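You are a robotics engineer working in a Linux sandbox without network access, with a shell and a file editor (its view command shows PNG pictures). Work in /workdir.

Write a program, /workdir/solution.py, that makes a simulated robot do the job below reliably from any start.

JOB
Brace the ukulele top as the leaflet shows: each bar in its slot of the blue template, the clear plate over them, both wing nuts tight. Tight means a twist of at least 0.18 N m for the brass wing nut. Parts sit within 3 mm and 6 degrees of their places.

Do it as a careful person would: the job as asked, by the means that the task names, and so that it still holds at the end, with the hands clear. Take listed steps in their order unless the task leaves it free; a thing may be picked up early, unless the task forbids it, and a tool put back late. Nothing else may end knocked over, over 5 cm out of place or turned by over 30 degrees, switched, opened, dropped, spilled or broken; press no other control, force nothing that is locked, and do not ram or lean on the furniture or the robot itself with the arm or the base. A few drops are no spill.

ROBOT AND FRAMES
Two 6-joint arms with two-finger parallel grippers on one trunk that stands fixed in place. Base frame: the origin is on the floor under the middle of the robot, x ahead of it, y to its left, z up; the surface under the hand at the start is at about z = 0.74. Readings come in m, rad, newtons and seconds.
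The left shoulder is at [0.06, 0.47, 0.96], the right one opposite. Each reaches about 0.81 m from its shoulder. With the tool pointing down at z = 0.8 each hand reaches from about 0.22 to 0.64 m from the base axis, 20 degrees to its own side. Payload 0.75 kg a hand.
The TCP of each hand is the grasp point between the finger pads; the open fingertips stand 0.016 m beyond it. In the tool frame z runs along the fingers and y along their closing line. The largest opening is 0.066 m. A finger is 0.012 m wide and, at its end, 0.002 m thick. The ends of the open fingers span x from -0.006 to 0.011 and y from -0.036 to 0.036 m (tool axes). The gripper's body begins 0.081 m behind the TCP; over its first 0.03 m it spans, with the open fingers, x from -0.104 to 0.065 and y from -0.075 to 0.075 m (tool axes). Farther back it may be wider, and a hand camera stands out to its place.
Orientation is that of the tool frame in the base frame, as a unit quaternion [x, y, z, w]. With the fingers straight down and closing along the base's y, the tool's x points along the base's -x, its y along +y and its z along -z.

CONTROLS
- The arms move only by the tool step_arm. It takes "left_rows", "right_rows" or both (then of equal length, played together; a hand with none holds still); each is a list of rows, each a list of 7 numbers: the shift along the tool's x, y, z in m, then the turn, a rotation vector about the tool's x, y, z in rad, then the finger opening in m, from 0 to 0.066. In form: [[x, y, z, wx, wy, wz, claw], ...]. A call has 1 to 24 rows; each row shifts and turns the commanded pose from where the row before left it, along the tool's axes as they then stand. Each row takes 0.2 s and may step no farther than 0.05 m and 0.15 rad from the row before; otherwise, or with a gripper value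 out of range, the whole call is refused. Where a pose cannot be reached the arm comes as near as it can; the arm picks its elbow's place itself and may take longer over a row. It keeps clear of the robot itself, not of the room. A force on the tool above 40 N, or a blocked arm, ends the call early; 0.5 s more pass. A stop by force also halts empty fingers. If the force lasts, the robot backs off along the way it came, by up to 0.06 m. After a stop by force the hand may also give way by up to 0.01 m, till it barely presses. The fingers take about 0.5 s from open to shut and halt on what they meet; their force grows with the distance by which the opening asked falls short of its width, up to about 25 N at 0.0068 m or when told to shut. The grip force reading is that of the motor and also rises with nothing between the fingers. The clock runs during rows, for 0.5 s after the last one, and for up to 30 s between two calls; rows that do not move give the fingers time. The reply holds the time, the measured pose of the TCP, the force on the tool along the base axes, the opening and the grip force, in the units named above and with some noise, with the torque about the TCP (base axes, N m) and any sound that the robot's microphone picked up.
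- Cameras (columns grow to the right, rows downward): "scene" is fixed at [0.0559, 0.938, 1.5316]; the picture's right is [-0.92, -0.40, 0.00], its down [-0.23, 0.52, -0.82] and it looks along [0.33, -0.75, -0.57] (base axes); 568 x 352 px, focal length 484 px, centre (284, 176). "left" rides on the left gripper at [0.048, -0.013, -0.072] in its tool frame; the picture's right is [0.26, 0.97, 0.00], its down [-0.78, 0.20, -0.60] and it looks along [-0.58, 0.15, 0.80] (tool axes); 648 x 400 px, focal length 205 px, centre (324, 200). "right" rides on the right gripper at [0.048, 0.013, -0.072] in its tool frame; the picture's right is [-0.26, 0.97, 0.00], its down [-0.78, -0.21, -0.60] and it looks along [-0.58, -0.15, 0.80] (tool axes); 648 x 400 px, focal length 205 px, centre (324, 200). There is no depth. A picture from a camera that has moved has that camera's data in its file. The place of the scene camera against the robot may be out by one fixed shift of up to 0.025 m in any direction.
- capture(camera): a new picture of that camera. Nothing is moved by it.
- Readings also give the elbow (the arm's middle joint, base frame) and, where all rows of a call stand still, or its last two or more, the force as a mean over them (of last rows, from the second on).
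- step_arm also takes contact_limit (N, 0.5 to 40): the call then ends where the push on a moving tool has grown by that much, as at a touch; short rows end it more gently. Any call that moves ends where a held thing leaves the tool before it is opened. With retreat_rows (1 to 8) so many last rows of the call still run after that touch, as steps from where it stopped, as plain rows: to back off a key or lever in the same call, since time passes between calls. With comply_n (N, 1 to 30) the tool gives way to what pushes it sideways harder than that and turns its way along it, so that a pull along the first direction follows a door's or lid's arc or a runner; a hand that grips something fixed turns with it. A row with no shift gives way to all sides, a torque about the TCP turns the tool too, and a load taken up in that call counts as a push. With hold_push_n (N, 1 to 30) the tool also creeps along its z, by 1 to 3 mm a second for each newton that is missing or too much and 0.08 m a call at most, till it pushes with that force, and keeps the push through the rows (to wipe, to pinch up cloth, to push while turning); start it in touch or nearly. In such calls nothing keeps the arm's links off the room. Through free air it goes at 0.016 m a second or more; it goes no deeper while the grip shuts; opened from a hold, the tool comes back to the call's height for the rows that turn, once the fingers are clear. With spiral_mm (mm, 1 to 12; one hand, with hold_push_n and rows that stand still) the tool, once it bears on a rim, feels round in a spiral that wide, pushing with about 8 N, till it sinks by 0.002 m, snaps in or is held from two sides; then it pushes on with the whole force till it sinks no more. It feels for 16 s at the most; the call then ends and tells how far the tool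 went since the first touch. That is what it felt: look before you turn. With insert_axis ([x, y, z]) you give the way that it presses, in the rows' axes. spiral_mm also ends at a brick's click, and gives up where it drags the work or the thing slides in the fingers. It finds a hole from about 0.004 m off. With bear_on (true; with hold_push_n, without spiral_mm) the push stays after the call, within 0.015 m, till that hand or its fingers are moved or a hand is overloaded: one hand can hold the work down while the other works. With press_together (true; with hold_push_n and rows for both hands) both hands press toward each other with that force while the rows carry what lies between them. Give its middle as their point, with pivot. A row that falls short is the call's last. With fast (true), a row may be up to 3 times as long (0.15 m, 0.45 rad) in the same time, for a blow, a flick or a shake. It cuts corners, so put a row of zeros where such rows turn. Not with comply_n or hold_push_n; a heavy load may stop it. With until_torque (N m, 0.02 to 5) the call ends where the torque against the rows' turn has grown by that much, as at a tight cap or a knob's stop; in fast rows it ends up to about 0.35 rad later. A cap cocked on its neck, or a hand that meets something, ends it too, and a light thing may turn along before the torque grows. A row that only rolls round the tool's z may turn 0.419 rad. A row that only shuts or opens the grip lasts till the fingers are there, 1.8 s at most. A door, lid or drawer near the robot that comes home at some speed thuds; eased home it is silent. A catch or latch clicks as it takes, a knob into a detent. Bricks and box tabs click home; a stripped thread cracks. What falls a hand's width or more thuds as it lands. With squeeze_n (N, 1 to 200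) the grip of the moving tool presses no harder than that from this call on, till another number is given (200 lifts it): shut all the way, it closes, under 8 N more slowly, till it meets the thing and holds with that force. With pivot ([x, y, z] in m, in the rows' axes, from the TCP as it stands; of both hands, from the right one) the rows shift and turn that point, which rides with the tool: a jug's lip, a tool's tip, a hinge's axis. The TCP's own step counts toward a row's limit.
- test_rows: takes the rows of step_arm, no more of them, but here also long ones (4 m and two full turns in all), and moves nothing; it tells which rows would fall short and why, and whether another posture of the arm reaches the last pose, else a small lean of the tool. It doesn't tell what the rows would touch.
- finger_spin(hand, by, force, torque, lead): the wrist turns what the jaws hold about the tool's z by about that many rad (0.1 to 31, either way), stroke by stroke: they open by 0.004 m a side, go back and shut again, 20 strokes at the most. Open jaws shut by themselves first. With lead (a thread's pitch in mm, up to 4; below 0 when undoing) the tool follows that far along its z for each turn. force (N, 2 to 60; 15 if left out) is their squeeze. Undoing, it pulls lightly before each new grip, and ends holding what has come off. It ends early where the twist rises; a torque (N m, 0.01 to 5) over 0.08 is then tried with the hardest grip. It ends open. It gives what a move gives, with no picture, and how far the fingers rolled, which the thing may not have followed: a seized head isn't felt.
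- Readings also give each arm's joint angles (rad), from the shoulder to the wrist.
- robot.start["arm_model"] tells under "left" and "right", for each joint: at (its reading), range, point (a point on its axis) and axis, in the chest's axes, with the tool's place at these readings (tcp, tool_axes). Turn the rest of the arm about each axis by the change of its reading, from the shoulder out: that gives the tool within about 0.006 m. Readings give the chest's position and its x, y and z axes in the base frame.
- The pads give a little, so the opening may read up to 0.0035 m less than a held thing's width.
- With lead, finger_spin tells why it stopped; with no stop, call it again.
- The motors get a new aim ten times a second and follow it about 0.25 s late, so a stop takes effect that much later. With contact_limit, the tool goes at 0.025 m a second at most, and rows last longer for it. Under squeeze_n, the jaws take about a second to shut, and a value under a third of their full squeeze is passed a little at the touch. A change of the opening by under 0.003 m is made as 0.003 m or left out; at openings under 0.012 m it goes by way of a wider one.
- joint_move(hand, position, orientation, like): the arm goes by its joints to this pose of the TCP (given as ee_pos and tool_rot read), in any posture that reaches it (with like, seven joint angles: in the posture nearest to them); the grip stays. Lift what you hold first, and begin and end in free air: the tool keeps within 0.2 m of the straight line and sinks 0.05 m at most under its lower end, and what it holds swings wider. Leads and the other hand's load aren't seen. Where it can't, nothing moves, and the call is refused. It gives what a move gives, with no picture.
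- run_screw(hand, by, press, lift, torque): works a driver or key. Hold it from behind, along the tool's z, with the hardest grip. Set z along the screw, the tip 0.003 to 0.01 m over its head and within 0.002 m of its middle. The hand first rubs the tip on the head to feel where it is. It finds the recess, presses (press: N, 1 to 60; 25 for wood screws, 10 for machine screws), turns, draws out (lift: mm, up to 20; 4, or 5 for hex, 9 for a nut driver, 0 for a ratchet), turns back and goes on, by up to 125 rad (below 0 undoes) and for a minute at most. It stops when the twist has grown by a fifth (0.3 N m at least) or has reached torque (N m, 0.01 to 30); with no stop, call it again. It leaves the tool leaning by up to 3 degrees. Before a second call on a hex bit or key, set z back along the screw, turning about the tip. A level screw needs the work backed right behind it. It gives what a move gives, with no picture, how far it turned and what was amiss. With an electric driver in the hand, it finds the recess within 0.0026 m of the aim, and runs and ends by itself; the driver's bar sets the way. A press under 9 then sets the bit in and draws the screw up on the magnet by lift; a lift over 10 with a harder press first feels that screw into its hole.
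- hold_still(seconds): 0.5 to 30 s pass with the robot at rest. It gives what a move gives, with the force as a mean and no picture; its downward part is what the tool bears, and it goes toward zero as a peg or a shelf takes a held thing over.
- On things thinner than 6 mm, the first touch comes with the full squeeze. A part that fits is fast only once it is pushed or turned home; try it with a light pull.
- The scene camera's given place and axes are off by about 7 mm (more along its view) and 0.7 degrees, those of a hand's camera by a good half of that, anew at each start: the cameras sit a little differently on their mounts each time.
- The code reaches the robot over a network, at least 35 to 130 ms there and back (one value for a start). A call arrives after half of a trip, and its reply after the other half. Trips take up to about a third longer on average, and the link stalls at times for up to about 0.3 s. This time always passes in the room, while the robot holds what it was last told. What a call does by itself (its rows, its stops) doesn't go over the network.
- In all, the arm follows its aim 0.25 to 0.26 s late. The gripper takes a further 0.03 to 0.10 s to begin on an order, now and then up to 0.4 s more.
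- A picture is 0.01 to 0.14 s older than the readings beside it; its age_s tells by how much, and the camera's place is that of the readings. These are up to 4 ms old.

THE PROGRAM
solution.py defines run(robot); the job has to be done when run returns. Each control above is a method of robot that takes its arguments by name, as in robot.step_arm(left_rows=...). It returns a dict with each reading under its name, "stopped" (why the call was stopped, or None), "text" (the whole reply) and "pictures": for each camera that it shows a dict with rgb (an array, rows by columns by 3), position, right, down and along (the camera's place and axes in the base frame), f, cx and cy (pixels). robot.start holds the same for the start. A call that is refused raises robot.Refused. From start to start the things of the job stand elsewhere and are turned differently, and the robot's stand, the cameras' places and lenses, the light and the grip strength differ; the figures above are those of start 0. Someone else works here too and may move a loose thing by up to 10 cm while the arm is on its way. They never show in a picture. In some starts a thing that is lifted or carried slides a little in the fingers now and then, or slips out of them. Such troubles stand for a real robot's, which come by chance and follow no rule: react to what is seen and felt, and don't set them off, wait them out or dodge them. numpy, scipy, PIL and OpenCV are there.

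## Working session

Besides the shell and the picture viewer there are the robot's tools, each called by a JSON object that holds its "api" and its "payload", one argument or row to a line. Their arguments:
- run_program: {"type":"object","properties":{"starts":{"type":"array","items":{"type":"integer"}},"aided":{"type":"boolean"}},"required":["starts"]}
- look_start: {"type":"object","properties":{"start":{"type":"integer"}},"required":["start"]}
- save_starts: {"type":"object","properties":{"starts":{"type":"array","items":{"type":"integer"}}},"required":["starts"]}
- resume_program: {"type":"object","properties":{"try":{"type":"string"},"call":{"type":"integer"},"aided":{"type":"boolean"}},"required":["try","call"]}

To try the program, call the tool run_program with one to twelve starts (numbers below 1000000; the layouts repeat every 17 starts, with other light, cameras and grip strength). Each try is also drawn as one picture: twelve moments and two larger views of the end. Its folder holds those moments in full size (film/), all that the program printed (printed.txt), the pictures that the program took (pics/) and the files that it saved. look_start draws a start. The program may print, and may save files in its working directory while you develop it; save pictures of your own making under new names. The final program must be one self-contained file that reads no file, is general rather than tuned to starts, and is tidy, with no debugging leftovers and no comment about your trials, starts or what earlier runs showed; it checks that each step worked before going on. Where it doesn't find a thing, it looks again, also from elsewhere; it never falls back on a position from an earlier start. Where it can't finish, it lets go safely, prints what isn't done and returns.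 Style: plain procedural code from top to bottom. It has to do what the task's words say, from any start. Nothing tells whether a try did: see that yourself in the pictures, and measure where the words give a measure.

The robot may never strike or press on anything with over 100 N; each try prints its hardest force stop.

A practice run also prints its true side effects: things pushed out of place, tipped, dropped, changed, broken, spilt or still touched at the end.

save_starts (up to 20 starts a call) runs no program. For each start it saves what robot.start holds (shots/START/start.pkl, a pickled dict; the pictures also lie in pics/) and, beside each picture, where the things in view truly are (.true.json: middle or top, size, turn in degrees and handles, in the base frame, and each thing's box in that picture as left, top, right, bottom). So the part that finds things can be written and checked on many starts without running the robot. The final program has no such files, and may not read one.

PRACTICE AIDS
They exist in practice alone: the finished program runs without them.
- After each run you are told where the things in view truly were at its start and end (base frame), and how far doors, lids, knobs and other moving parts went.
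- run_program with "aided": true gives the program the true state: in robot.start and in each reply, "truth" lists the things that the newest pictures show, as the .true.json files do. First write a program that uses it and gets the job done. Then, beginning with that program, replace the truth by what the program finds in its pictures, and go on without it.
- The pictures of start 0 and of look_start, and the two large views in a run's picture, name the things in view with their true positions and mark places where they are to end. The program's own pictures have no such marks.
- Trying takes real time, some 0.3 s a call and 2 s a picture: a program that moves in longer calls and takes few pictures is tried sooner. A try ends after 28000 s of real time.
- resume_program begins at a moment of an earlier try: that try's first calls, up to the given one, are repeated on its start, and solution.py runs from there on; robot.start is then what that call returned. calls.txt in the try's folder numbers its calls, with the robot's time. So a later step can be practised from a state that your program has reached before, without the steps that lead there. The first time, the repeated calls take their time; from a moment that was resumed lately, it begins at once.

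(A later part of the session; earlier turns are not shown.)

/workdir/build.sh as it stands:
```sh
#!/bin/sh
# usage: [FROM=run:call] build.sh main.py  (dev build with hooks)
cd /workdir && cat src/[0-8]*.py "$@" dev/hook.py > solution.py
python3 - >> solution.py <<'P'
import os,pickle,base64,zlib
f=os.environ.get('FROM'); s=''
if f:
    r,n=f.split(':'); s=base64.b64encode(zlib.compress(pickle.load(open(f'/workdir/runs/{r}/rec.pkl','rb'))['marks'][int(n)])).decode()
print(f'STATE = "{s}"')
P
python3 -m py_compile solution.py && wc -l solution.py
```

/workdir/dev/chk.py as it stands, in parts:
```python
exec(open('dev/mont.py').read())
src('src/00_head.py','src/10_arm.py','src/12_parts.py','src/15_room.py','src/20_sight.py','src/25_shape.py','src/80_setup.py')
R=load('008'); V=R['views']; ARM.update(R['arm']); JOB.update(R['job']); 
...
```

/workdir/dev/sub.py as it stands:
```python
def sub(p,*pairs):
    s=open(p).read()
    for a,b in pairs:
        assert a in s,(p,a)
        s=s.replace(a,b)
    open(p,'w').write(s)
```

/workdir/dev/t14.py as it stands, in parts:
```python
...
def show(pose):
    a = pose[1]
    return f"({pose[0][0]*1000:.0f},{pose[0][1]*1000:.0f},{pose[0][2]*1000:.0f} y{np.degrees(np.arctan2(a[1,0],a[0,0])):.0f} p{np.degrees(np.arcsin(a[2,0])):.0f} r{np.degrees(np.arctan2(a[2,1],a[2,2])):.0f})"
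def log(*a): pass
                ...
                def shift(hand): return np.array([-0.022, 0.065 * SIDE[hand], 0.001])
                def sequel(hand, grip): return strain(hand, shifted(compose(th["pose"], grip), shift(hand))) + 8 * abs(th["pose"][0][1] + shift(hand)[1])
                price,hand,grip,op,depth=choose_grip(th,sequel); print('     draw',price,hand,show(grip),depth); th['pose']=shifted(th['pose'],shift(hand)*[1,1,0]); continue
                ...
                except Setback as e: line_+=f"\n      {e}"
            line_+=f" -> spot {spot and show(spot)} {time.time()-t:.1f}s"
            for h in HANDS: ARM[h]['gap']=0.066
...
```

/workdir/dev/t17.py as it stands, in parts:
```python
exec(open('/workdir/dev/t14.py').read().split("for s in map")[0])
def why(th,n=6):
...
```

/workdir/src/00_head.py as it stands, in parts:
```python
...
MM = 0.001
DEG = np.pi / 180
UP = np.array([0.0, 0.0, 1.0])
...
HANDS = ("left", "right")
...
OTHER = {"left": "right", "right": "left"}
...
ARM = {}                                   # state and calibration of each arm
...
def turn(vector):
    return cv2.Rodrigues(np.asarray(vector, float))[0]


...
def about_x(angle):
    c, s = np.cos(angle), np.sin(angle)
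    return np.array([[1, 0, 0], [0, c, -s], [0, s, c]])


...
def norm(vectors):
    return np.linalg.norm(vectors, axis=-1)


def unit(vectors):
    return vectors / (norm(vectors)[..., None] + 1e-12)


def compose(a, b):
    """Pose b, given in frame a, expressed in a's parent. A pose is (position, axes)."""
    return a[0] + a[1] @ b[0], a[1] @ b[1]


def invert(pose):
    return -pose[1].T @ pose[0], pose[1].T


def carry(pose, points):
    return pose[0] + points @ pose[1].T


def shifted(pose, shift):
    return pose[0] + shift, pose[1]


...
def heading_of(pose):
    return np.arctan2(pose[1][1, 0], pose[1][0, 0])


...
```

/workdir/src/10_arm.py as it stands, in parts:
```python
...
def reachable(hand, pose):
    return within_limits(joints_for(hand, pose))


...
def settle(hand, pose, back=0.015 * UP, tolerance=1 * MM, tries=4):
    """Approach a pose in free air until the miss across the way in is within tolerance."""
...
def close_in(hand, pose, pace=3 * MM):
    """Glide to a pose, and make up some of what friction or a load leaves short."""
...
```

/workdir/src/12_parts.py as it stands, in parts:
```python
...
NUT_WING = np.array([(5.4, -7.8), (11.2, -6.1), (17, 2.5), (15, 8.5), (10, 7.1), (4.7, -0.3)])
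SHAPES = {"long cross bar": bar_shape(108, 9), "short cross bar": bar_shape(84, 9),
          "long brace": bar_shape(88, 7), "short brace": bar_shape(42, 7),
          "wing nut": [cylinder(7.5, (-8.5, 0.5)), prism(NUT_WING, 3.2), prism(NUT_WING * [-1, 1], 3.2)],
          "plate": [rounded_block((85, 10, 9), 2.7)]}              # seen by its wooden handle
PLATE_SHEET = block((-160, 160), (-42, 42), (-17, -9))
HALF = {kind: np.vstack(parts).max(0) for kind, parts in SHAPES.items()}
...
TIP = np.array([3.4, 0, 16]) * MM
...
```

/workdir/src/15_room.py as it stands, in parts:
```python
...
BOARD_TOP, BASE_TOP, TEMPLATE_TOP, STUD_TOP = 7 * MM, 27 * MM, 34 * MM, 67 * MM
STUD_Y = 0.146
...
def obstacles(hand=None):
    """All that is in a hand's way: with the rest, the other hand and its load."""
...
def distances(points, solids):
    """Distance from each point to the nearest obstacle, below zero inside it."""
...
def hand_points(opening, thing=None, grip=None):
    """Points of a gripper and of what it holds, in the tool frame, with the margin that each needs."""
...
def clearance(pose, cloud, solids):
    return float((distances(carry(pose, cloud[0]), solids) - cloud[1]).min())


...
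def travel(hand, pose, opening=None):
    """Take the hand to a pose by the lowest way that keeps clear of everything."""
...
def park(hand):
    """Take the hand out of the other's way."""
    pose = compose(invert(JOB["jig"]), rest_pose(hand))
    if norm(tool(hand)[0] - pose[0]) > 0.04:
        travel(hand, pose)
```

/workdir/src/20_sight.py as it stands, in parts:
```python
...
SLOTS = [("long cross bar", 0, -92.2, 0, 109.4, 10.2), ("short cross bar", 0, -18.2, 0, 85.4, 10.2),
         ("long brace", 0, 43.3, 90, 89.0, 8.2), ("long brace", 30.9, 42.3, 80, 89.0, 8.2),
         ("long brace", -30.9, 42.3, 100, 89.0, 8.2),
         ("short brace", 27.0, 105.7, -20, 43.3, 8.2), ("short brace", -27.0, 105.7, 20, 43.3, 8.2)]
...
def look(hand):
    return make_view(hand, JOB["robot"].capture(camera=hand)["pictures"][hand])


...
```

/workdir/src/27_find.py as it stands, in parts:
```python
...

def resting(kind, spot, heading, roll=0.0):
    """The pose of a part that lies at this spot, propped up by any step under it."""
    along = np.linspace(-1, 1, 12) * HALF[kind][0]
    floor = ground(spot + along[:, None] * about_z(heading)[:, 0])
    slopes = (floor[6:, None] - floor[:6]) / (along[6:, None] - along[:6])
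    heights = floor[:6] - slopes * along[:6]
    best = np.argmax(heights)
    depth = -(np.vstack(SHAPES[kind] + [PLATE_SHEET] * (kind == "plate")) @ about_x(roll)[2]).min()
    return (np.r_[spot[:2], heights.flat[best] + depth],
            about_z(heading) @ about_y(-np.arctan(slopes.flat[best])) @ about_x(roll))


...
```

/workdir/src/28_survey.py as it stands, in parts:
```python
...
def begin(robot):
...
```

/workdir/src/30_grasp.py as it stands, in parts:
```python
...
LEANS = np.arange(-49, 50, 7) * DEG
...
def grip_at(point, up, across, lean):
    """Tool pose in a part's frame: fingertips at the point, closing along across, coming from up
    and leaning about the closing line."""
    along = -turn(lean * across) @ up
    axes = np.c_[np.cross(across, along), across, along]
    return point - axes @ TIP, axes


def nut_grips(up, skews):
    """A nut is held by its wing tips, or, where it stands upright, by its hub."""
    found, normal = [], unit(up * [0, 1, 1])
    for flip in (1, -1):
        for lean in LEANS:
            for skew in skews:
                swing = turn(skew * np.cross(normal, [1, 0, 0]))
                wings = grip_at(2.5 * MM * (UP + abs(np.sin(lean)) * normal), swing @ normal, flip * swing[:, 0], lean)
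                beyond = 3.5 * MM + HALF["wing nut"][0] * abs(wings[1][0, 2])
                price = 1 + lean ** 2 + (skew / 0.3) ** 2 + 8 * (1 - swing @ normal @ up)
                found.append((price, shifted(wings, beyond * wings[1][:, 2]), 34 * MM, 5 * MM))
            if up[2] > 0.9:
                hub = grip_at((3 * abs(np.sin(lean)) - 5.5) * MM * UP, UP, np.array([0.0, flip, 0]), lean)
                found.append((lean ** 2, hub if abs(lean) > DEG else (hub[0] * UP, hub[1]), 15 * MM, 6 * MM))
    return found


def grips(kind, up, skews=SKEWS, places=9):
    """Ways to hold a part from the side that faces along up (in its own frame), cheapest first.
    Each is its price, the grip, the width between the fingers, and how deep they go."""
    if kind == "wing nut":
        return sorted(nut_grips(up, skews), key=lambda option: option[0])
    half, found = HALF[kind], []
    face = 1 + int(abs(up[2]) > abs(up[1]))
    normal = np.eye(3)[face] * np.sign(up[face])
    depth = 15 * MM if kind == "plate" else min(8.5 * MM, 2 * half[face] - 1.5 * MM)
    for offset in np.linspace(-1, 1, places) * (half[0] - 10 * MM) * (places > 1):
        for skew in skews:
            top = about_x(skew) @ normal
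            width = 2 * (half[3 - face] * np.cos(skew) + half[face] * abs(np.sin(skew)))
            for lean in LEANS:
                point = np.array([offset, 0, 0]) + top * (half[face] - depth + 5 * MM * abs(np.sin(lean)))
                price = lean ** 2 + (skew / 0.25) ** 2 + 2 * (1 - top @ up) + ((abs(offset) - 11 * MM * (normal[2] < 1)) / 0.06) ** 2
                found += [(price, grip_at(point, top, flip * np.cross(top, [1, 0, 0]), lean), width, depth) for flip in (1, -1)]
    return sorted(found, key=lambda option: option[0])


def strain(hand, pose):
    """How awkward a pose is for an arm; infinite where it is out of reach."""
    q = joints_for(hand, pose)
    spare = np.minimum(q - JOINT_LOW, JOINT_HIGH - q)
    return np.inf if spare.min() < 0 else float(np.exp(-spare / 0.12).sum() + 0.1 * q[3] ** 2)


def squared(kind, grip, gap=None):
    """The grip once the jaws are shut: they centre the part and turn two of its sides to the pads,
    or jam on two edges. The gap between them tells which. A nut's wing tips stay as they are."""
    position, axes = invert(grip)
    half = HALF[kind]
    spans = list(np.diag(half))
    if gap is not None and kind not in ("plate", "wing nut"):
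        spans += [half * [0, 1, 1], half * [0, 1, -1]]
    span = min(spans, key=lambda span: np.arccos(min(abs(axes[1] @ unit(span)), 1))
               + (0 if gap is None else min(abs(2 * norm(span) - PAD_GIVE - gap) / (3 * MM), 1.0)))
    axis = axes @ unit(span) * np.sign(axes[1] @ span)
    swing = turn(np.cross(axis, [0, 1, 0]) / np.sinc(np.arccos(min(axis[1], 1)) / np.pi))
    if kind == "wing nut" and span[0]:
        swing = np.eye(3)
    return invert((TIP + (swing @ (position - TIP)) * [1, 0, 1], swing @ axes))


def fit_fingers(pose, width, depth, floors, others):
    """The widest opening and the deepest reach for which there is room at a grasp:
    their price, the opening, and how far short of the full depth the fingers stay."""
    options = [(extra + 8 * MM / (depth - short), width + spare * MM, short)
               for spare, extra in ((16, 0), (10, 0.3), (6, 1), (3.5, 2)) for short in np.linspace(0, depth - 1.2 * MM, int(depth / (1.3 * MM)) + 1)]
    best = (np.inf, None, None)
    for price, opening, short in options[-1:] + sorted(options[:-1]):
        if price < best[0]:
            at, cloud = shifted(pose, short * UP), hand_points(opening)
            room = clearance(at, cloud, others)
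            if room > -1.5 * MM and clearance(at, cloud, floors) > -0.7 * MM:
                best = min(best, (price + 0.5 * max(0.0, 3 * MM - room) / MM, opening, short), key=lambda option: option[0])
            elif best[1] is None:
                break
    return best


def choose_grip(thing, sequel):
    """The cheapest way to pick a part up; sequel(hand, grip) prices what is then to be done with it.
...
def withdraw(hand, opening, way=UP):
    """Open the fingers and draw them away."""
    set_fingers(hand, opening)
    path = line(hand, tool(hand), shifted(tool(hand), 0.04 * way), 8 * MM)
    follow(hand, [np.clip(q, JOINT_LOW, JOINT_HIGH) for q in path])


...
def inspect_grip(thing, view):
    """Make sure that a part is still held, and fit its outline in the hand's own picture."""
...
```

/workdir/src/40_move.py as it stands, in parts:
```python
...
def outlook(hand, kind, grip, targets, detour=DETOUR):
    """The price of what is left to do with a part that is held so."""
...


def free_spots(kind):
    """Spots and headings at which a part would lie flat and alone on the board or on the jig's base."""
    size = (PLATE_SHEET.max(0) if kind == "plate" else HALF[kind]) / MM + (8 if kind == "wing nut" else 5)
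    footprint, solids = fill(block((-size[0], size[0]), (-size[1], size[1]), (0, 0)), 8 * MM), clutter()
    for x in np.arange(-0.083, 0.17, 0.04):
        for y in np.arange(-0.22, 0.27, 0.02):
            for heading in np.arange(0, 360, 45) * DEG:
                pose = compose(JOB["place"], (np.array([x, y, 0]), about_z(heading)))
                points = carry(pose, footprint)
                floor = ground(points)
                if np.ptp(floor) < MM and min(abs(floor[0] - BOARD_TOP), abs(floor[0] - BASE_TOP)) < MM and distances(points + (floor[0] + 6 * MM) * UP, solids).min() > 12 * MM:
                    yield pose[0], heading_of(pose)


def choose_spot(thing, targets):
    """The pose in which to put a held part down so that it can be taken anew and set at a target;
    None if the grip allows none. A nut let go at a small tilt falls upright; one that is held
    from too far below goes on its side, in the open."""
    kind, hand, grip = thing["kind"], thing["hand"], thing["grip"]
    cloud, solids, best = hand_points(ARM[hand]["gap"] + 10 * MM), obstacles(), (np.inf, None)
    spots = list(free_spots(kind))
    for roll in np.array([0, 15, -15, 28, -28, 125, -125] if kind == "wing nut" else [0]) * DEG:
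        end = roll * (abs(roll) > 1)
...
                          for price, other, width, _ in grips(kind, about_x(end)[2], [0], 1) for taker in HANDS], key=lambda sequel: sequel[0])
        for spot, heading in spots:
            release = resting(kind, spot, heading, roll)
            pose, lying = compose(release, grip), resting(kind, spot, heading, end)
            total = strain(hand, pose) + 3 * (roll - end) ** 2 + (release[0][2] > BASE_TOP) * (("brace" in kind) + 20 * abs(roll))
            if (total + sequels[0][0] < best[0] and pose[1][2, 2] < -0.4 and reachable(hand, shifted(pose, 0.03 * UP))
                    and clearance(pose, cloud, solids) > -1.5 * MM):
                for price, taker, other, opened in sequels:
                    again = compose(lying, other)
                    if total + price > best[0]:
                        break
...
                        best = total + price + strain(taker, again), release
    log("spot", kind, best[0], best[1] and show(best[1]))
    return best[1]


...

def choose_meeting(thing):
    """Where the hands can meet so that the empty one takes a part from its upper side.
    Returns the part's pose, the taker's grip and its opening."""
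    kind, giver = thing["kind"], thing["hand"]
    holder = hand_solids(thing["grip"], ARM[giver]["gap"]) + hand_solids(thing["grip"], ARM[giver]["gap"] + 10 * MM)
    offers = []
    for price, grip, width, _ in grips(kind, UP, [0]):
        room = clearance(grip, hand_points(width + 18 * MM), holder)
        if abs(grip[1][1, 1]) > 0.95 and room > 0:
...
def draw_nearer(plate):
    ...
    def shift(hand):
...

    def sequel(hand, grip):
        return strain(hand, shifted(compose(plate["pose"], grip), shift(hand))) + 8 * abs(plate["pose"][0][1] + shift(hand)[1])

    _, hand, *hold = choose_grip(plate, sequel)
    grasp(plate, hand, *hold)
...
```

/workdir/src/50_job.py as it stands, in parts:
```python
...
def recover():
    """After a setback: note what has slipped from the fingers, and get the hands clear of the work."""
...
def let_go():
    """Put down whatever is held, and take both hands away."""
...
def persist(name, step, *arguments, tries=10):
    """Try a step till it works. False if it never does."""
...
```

```bash
cd /workdir && cat > /tmp/e.py <<'E'
exec(open('/workdir/dev/sub.py').read())
s=open('src/30_grasp.py').read()
a=s.index('def nut_grips'); b=s.index('def grips(')
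s=s[:a]+'''def nut_grips(up, skews):
    """A nut is held by its wing tips, by the hub's sides if it stands, or by the hub's faces if it lies."""
    found, normal = [], unit(up * [0, 1, 1])
    for flip in (1, -1):
        for lean in LEANS:
            dip = abs(np.sin(lean)) * MM
            if up[2] > 0.9:
                sides = grip_at((3 * dip - 5.5 * MM) * UP, UP, np.array([0.0, flip, 0]), lean)
                found.append((lean ** 2, sides if abs(lean) > DEG else (sides[0] * UP, sides[1]), 15 * MM, 6 * MM))
            for skew in skews:
                price, swing = 1 + lean ** 2 + (skew / 0.3) ** 2, turn(skew * np.cross(normal, [1, 0, 0]))
                wings = grip_at(2.5 * (MM * UP + dip * normal), swing @ normal, flip * swing[:, 0], lean)
                beyond = 3.5 * MM + HALF["wing nut"][0] * abs(wings[1][0, 2])
                found.append((price + 8 * (1 - swing @ normal @ up), shifted(wings, beyond * wings[1][:, 2]), 34 * MM, 5 * MM))
                if abs(up[2]) < 0.8:
                    level = unit(UP - up * up[2])
                    swing = turn(skew * np.cross(up, level))
                    faces = grip_at(NUT_HUB + up * (2 * dip + (2 - 5 * abs(up[2])) * MM), swing @ up, flip * swing @ level, lean)
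                    found.append((price, faces, abs(faces[1][2, 1]) * 9 * MM + norm(faces[1][:2, 1]) * 15 * MM, 5.5 * MM))
    return found


'''+s[b:]
open('src/30_grasp.py','w').write(s)
sub('src/30_grasp.py',
('''    if kind == "wing nut" and span[0]:
        swing = np.eye(3)
    return invert((TIP + (swing @ (position - TIP)) * [1, 0, 1], swing @ axes))''',
'''    if kind == "wing nut" and span[0]:
        swing = np.eye(3)
    middle = axes @ NUT_HUB * (kind == "wing nut")
    return invert((TIP + (swing @ (position + middle - TIP)) * [1, 0, 1] - swing @ middle, swing @ axes))'''),
('''            at, cloud = shifted(pose, short * UP), hand_points(opening)
            room = clearance(at, cloud, others)
            if room > -1.5 * MM and clearance(at, cloud, floors) > -0.7 * MM:
                best = min(best, (price + 0.5 * max(0.0, 3 * MM - room) / MM, opening, short), key=lambda option: option[0])
''','''            at, (points, margins) = shifted(pose, short * UP), hand_points(opening)
            room = distances(carry(at, points), others)
            if np.all(room > 0.35 * margins - 0.5 * MM) and clearance(at, (points, margins), floors) > -0.7 * MM:
                best = min(best, (price + 0.5 * max(0.0, 3 * MM - (room - margins).min()) / MM, opening, short), key=lambda option: option[0])
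'''))
sub('src/12_parts.py',('SHAPES = {"long cross bar"','NUT_HUB = -4 * MM * UP\nSHAPES = {"long cross bar"'))
sub('src/27_find.py',
('''def resting(kind''','''def height_of(kind, axes):
    """How high a part's origin is over its lowest point when it is turned so."""
    return -(np.vstack(SHAPES[kind] + [PLATE_SHEET] * (kind == "plate")) @ axes[2]).min()


def resting(kind'''),
('''    depth = -(np.vstack(SHAPES[kind] + [PLATE_SHEET] * (kind == "plate")) @ about_x(roll)[2]).min()
    return (np.r_[spot[:2], heights.flat[best] + depth],''','''    return (np.r_[spot[:2], heights.flat[best] + height_of(kind, about_x(roll))],'''))
s=open('src/40_move.py').read()
a=s.index('def choose_spot'); b=s.index('def choose_meeting')
s=s[:a]+'''def attitudes(kind, grip):
    """How a held part may be turned as it is let go: the price, its axes then, and its axes at rest.
    A nut that is let go at a small tilt falls upright; failing that it can go on its side."""
    if kind != "wing nut" or grip[1][2, 2] < -0.8:
        return [(0.0, np.eye(3), np.eye(3))]
    hinge = unit(np.cross(UP, grip[1][:, 2]))
    return ([(4 * tilt ** 2, turn(tilt * hinge), np.eye(3)) for tilt in np.array([0, 14, 26, 34]) * DEG]
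            + [(1.0, about_x(roll), about_x(roll)) for roll in np.array([90, -90, 125, -125]) * DEG])


def spare_of(kind):
    """How far the fingers open past a part's width to let go of it."""
    return (5 if kind == "wing nut" else 10) * MM


def choose_spot(thing, targets):
    """The pose in which to put a held part down so that it can be taken anew and set at a target;
    None if the grip allows none."""
    kind, hand, grip = thing["kind"], thing["hand"], thing["grip"]
    cloud, solids, best = hand_points(ARM[hand]["gap"] + spare_of(kind)), obstacles(), (np.inf, None)
    spots = list(free_spots(kind))
    for extra, held, end in attitudes(kind, grip):
        sequels = sorted([(price + outlook(taker, kind, other, targets), taker, other, hand_points(width + 12 * MM))
                          for price, other, width, _ in grips(kind, end[2], [0], 1) for taker in HANDS], key=lambda sequel: sequel[0])
        for spot in spots:
            release, lying = [compose(spot, (height_of(kind, axes) * UP, axes)) for axes in (held, end)]
            pose = compose(release, grip)
            total = extra + strain(hand, pose) + (spot[0][2] > BOARD_TOP + MM) * (("brace" in kind) + 20 * extra)
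            if (total + sequels[0][0] < best[0] and pose[1][2, 2] < -0.4 and reachable(hand, shifted(pose, 0.03 * UP))
                    and clearance(pose, cloud, solids) > -1.5 * MM):
                for price, taker, other, opened in sequels:
                    again = compose(lying, other)
                    if total + price > best[0]:
                        break
                    if total + price + strain(taker, again) < best[0] and clearance(shifted(again, 3 * MM * UP), opened, solids) > -1.5 * MM:
                        best = total + price + strain(taker, again), release
    log("spot", kind, best[0], best[1] and show(best[1]))
    return best[1]


def put_down(thing, spot):
    hand = thing["hand"]
    park(OTHER[hand])
    travel(hand, shifted(compose(spot, thing["grip"]), 0.025 * UP))
    inspect_grip(thing, look(hand))
    pose = compose(spot, thing["grip"])
    settle(hand, shifted(pose, 7 * MM * UP), 0.01 * UP, 1.5 * MM, 3)
    close_in(hand, pose, 2 * MM)
    thing.update(hand=None, pose=spot, regrip=False)
    withdraw(hand, ARM[hand]["gap"] + spare_of(thing["kind"]), -pose[1][:, 2])


'''+s[b:]
open('src/40_move.py','w').write(s)
sub('src/40_move.py',
('yield pose[0], heading_of(pose)','yield shifted(pose, floor[0] * UP)'),
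('"""Spots and headings at which a part would lie flat and alone on the board or on the jig\'s base."""','"""Poses on the board or on the jig\'s base at which a part would lie flat and alone."""'),
('''    def sequel(hand, grip):
        return strain(hand, shifted(compose(plate["pose"], grip), shift(hand))) + 8 * abs(plate["pose"][0][1] + shift(hand)[1])

    _, hand, *hold = choose_grip(plate, sequel)''','''    _, hand, *hold = choose_grip(plate, lambda hand, grip: 0.0)'''))
sub('dev/t14.py',('''                def sequel(hand, grip): return strain(hand, shifted(compose(th["pose"], grip), shift(hand))) + 8 * abs(th["pose"][0][1] + shift(hand)[1])''','''                def sequel(hand, grip): return 0'''),
("line_+=f\" -> spot {spot and show(spot)} ","line_+=f\" -> spot {spot and show(spot)} tool {spot and np.degrees(np.arccos(-compose(spot,th['grip'])[1][2,2])).round()} "))
E
python3 /tmp/e.py;(python3 dev/t14.py 1 2 4 5 6 7 > /tmp/a.txt 2>&1 & python3 dev/t14.py 8 9 11 13 14 16 > /tmp/b.txt 2>&1; wait); cat /tmp/a.txt /tmp/b.txt | cut -c1-210
```

```text
LAYOUT 1 [ 0.438 -0.011  0.74 ] []
  long cross bar (205,238,14 y90 p0 r0) left price 8.0 place inf grip (38,3,16 y178 p7 r-166) op 28 d 6.1 3.3s -> spot (-83,-60,34 y90 p0 r0) tool 7.0 0.8s
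     long cross bar (-83,-60,34 y90 p0 r0) right price 1.0 place 0.1 grip (1,0,15 y180 p-7 r180) op 25 d 8.5 1.6s
  short cross bar (160,238,14 y90 p0 r0) left price 6.1 place 3.8 grip (39,2,16 y178 p14 r-173) op 27 d 6.1 7.5s
  plate (176,-1,24 y90 p0 r0) right price 10.3 place 3.5 grip (-48,4,15 y14 p24 r149) op 42 d 7.5 2.9s DRAW
     draw 5.730474958650732 right (-86,3,13 y11 p26 r157) 0.009981818181818182
     plate (154,-66,24 y90 p0 r0) right price 3.3 place 0.4 grip (-11,2,11 y7 p27 r164) op 40 d 12.5 1.1s
  wing nut (126,-262,6 y155 p0 r-125) right price 13.0 place inf grip (8,-11,-14 y34 p27 r-56) op 27 d 5.5 1.7s -> spot (-83,-220,18 y-175 p22 r-27) tool 56.0 2.6s
     wing nut (-83,-220,16 y-175 p0 r0) right price 10.4 place inf grip (0,0,10 y0 p0 r180) op 31 d 6.0 0.5s -> spot (-83,-20,36 y-90 p0 r0) tool 0.0 1.7s
        wing nut (-83,-20,36 y-90 p0 r0) left price 1.6 place 0.1 grip (-1,0,12 y180 p-14 r180) op 31 d 6.0 0.4s
LAYOUT 2 [0.455 0.09  0.74 ] []
  long brace (107,312,4 y-4 p0 r-90) left price 16.1 place inf grip (-29,-16,-3 y0 p-0 r-76) op 24 d 3.3 11.4s
      meet (-83,-112,145 y-150 p17 r-58) g2 (18,0,16 y0 p-14 r-180) 3.2s -> spot (-83,-60,34 y-90 p0 r0) tool 14.0 0.9s
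     long brace (-83,-60,34 y-90 p0 r0) left price 1.1 place 0.0 grip (1,0,15 y180 p-7 r180) op 23 d 8.5 1.9s
  plate (175,-1,24 y90 p0 r0) left price 4.7 place 0.4 grip (11,3,13 y169 p26 r-157) op 41 d 10.0 1.5s
  wing nut (178,-219,16 y95 p0 r0) right price 8.5 place inf grip (0,9,13 y-90 p28 r-180) op 50 d 5.0 0.4s -> spot (-83,-120,36 y90 p0 r0) tool 28.0 0.9s
     wing nut (-83,-120,36 y90 p0 r0) right price 1.5 place 0.1 grip (1,0,11 y180 p-7 r180) op 31 d 6.0 0.2s
  wing nut (-50,-215,16 y132 p0 r0) right price 5.9 place inf grip (0,0,10 y180 p0 r180) op 31 d 6.0 0.4s -> spot (-83,-100,36 y90 p0 r0) tool 0.0 1.1s
     wing nut (-83,-100,36 y90 p0 r0) left price 1.5 place 0.0 grip (5,0,10 y180 p7 r180) op 31 d 6.0 0.2s
LAYOUT 4 [ 0.407 -0.119  0.74 ] []
  long cross bar (206,238,14 y90 p0 r0) left price 7.9 place inf grip (38,3,16 y178 p7 r-166) op 28 d 6.1 3.1s -> spot (-43,180,14 y180 p0 r0) tool 7.0 0.8s
     long cross bar (-43,180,14 y180 p0 r0) right price 2.5 place 0.0 grip (5,2,16 y179 p7 r-173) op 21 d 6.1 5.1s
   short cross bar (251,290,5 y76 p0 r90) neither hand can get at the short cross bar
  long brace (109,265,14 y101 p0 r0) left price 5.6 place inf grip (5,0,14 y180 p7 r180) op 23 d 8.5 6.4s -> spot (-43,180,14 y180 p0 r0) tool 7.0 0.7s
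     long brace (-43,180,14 y180 p0 r0) right price 2.4 place 0.1 grip (1,2,18 y-2 p-14 r173) op 19 d 6.1 6.7s
LAYOUT 5 [0.42  0.013 0.74 ] []
  long cross bar (204,242,14 y90 p0 r0) left price 6.5 place inf grip (38,2,14 y179 p7 r-173) op 27 d 8.5 3.5s -> spot (-83,-60,34 y90 p0 r0) tool 7.0 0.8s
     long cross bar (-83,-60,34 y90 p0 r0) right price 1.0 place 0.0 grip (3,0,14 y180 p0 r180) op 25 d 8.5 1.1s
  plate (177,1,24 y90 p0 r0) right price 4.1 place 1.0 grip (-31,2,10 y10 p34 r163) op 40 d 12.5 1.3s
  wing nut (59,-262,6 y1 p0 r125) right price 13.9 place inf grip (5,11,-14 y175 p-5 r-48) op 23 d 5.5 2.1s -> spot (-83,-200,18 y89 p4 r34) tool 56.0 2.4s
     wing nut (-83,-200,16 y89 p0 r0) right price 10.4 place inf grip (0,0,10 y180 p0 r180) op 31 d 6.0 0.4s -> spot (-83,-20,36 y90 p0 r0) tool 0.0 1.3s
        wing nut (-83,-20,36 y90 p0 r0) left price 1.5 place 0.0 grip (5,0,10 y180 p7 r180) op 31 d 6.0 0.2s
LAYOUT 6 [0.31  0.043 0.74 ] []
  long brace (142,303,14 y0 p-0 r-109) left price 16.7 place inf grip (3,-12,-7 y180 p0 r62) op 21 d 5.5 16.5s
      meet (-69,-49,140 y58 p-31 r-70) g2 (-37,0,16 y180 p-21 r180) 2.4s -> spot (117,-180,14 y90 p0 r0) tool 21.0 1.0s
     long brace (117,-180,14 y90 p0 r0) right price 1.2 place 0.2 grip (-5,0,14 y-0 p7 r-180) op 23 d 8.5 2.3s
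  wing nut (-13,-262,6 y4 p0 r125) right price 13.9 place inf grip (7,11,-14 y170 p-9 r-49) op 23 d 5.5 1.9s -> spot (-43,-200,18 y-92 p8 r33) tool 56.0 1.8s
     wing nut (-43,-200,16 y-92 p0 r0) right price 10.4 place inf grip (0,0,10 y0 p0 r180) op 31 d 6.0 0.3s -> spot (-83,-40,36 y-90 p0 r0) tool 0.0 0.9s
        wing nut (-83,-40,36 y-90 p0 r0) left price 1.4 place 0.0 grip (0,0,10 y180 p0 r180) op 31 d 6.0 0.2s
LAYOUT 7 [ 0.404 -0.038  0.74 ] []
  long cross bar (207,238,14 y90 p0 r0) left price 6.1 place inf grip (-1,2,15 y-1 p-7 r173) op 27 d 8.5 2.7s -> spot (-83,-60,34 y90 p0 r0) tool 7.0 0.6s
     long cross bar (-83,-60,34 y90 p0 r0) right price 1.0 place 0.0 grip (3,0,14 y180 p0 r180) op 25 d 8.5 0.8s
  long brace (-133,253,7 y106 p0 r180) left price 14.0 place inf grip (5,0,-12 y0 p-35 r-0) op 23 d 8.5 3.0s
      meet (21,29,157 y-165 p-58 r-65) g2 (-34,0,14 y-0 p21 r-180) 4.6s -> spot (117,-180,14 y90 p0 r0) tool 21.0 0.7s
     long brace (117,-180,14 y90 p0 r0) right price 1.3 place 0.2 grip (-5,0,14 y-0 p7 r-180) op 23 d 8.5 1.7s
  plate (175,-1,24 y90 p0 r0) right price 3.5 place 0.8 grip (-29,2,11 y7 p27 r164) op 40 d 12.5 1.0s
  wing nut (170,-232,16 y108 p0 r0) right price 6.1 place inf grip (0,0,10 y180 p0 r180) op 31 d 6.0 0.3s -> spot (-83,-20,36 y90 p0 r0) tool 0.0 0.9s
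     wing nut (-83,-20,36 y90 p0 r0) left price 1.5 place 0.0 grip (-1,0,11 y0 p-7 r180) op 31 d 6.0 0.2s
LAYOUT 8 [ 0.371 -0.054  0.74 ] []
  long cross bar (207,237,14 y90 p0 r0) left price 6.0 place inf grip (-1,2,15 y-1 p-7 r173) op 27 d 8.5 4.4s -> spot (117,100,14 y90 p0 r0) tool 7.0 0.8s
     long cross bar (117,100,14 y90 p0 r0) right price 3.3 place 0.6 grip (-14,0,17 y180 p-21 r180) op 19 d 7.3 4.8s
  short cross bar (161,237,14 y90 p0 r0) left price 4.6 place 1.8 grip (-17,2,15 y3 p21 r173) op 27 d 7.3 6.4s
LAYOUT 9 [0.482 0.091 0.74 ] []
  long cross bar (209,237,14 y90 p0 r0) left price 3.8 place 0.8 grip (-7,3,13 y3 p14 r166) op 28 d 8.5 2.7s
  plate (176,-1,24 y90 p0 r0) left price 3.9 place 0.8 grip (29,2,11 y173 p27 r-164) op 40 d 12.5 1.2s
  wing nut (176,-260,6 y-0 p0 r125) right price 15.9 place inf grip (-5,13,-15 y-158 p18 r-52) op 27 d 4.4 0.9s -> spot (-3,-220,14 y0 p0 r90) tool 28.0 2.5s
     wing nut (-3,-220,14 y0 p0 r90) right price 15.9 place inf grip (0,14,7 y-90 p55 r-180) op 50 d 5.0 0.8s -> spot (-83,-80,36 y90 p0 r0) tool 55.0 2.0s
        wing nut (-83,-80,36 y90 p0 r0) left price 1.5 place 0.0 grip (-1,0,11 y0 p-7 r180) op 31 d 6.0 0.2s
LAYOUT 11 [ 0.458 -0.026  0.74 ] []
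   long cross bar (204,308,5 y0 p0 r-90) neither hand can get at the long cross bar
  short cross bar (162,238,14 y90 p0 r0) left price 6.3 place inf grip (21,2,14 y179 p7 r-173) op 27 d 8.5 5.2s -> spot (-83,-40,34 y90 p0 r0) tool 7.0 0.7s
     short cross bar (-83,-40,34 y90 p0 r0) right price 1.3 place 0.3 grip (-7,0,14 y-0 p14 r-180) op 25 d 8.5 1.6s
  plate (176,-1,24 y90 p0 r0) right price 12.3 place 5.0 grip (-65,4,16 y10 p18 r150) op 42 d 7.5 2.9s DRAW
     draw 6.1193566349686 right (-87,3,13 y14 p32 r155) 0.009981818181818182
     plate (154,-66,24 y90 p0 r0) right price 3.7 place 0.8 grip (-29,2,11 y7 p27 r164) op 40 d 12.5 1.3s
  wing nut (132,-228,16 y25 p0 r0) right price 6.1 place inf grip (1,0,11 y180 p-7 r180) op 31 d 6.0 0.3s -> spot (-83,-20,36 y90 p0 r0) tool 7.0 1.2s
     wing nut (-83,-20,36 y90 p0 r0) left price 1.7 place 0.1 grip (7,0,10 y180 p14 r180) op 31 d 6.0 0.2s
LAYOUT 13 [ 0.37  -0.006  0.74 ] []
  long cross bar (208,238,14 y90 p0 r0) left price 5.8 place inf grip (3,2,14 y180 p-0 r-173) op 27 d 8.5 6.7s -> spot (-83,-60,34 y90 p0 r0) tool 0.0 0.9s
     long cross bar (-83,-60,34 y90 p0 r0) right price 1.0 place 0.0 grip (3,0,14 y180 p0 r180) op 25 d 8.5 1.0s
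  long brace (254,328,7 y-67 p0 r0) left price 2.6 place 0.0 grip (-1,0,15 y0 p-7 r-180) op 17 d 8.5 6.9s
  wing nut (-27,-261,6 y-0 p0 r125) right price 13.7 place inf grip (3,11,-14 y-180 p0 r-48) op 23 d 5.5 2.0s -> spot (-83,-200,18 y90 p0 r34) tool 56.0 2.5s
     wing nut (-83,-200,16 y90 p0 r0) right price 1.4 place 0.0 grip (5,0,10 y180 p7 r180) op 31 d 6.0 0.2s
  wing nut (-89,-253,7 y-1 p19 r90) right price 11.6 place inf grip (5,18,-4 y-26 p-0 r90) op 25 d 5.5 1.8s -> spot (-83,-200,18 y88 p11 r24) tool 64.0 2.4s
     wing nut (-83,-200,16 y88 p0 r0) right price 10.4 place inf grip (0,0,10 y180 p0 r180) op 31 d 6.0 0.4s -> spot (-83,-20,36 y90 p0 r0) tool 0.0 1.4s
        wing nut (-83,-20,36 y90 p0 r0) left price 1.4 place 0.0 grip (-1,0,11 y0 p-7 r180) op 31 d 6.0 0.2s
LAYOUT 14 [0.408 0.092 0.74 ] []
  wing nut (201,-255,8 y-174 p0 r-90) right price 11.9 place inf grip (5,-19,-4 y28 p-0 r-90) op 25 d 5.5 1.0s -> spot (-83,-200,14 y90 p0 r-90) tool 28.0 2.5s
     wing nut (-83,-200,14 y90 p0 r-90) right price 14.8 place inf grip (0,-8,14 y-90 p-41 r-180) op 50 d 5.0 1.0s -> spot (-83,-80,36 y-90 p0 r0) tool 41.0 2.0s
        wing nut (-83,-80,36 y-90 p0 r0) left price 1.4 place 0.0 grip (1,0,11 y180 p-7 r180) op 31 d 6.0 0.2s
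LAYOUT 16 [0.467 0.08  0.74 ] []
  long cross bar (206,238,14 y90 p0 r0) left price 4.3 place 1.1 grip (-1,4,15 y-177 p-14 r-166) op 28 d 8.5 2.8s
  plate (175,-1,24 y90 p0 r0) left price 4.6 place 0.4 grip (11,3,13 y169 p26 r-157) op 41 d 10.0 1.4s
  wing nut (140,-256,7 y4 p-18 r89) right price 12.4 place inf grip (-8,17,-6 y-141 p2 r-84) op 21 d 5.5 1.4s -> spot (-43,-200,18 y50 p-21 r28) tool 56.0 2.1s
     wing nut (-43,-200,16 y50 p0 r0) right price 10.4 place inf grip (0,0,10 y180 p0 r180) op 31 d 6.0 0.3s -> spot (-83,-100,36 y90 p0 r0) tool 0.0 1.1s
        wing nut (-83,-100,36 y90 p0 r0) left price 1.5 place 0.0 grip (5,0,10 y180 p7 r180) op 31 d 6.0 0.2s
```

```bash
cd /workdir && cat > dev/full.py <<'E'


def run(robot):
    begin(robot)
    steps = [("ready", get_ready)]
    steps += [(f"slot {number}", seat_bar, number) for number, slot in enumerate(SLOTS)]
    steps += [("check", check_bars), ("plate", lay_plate)]
    steps += [("right nut", fasten_nut, -STUD_Y), ("left nut", fasten_nut, STUD_Y)]
    for step in steps:
        log("STEP", step[0])
        if not persist(*step, tries=4):
            print("FAILED", step[0])
            recover(); let_go()
            if step[0] == "ready": return
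    persist("away", let_go, tries=2)
E
./build.sh dev/full.py
```

```text
2064 solution.py
```

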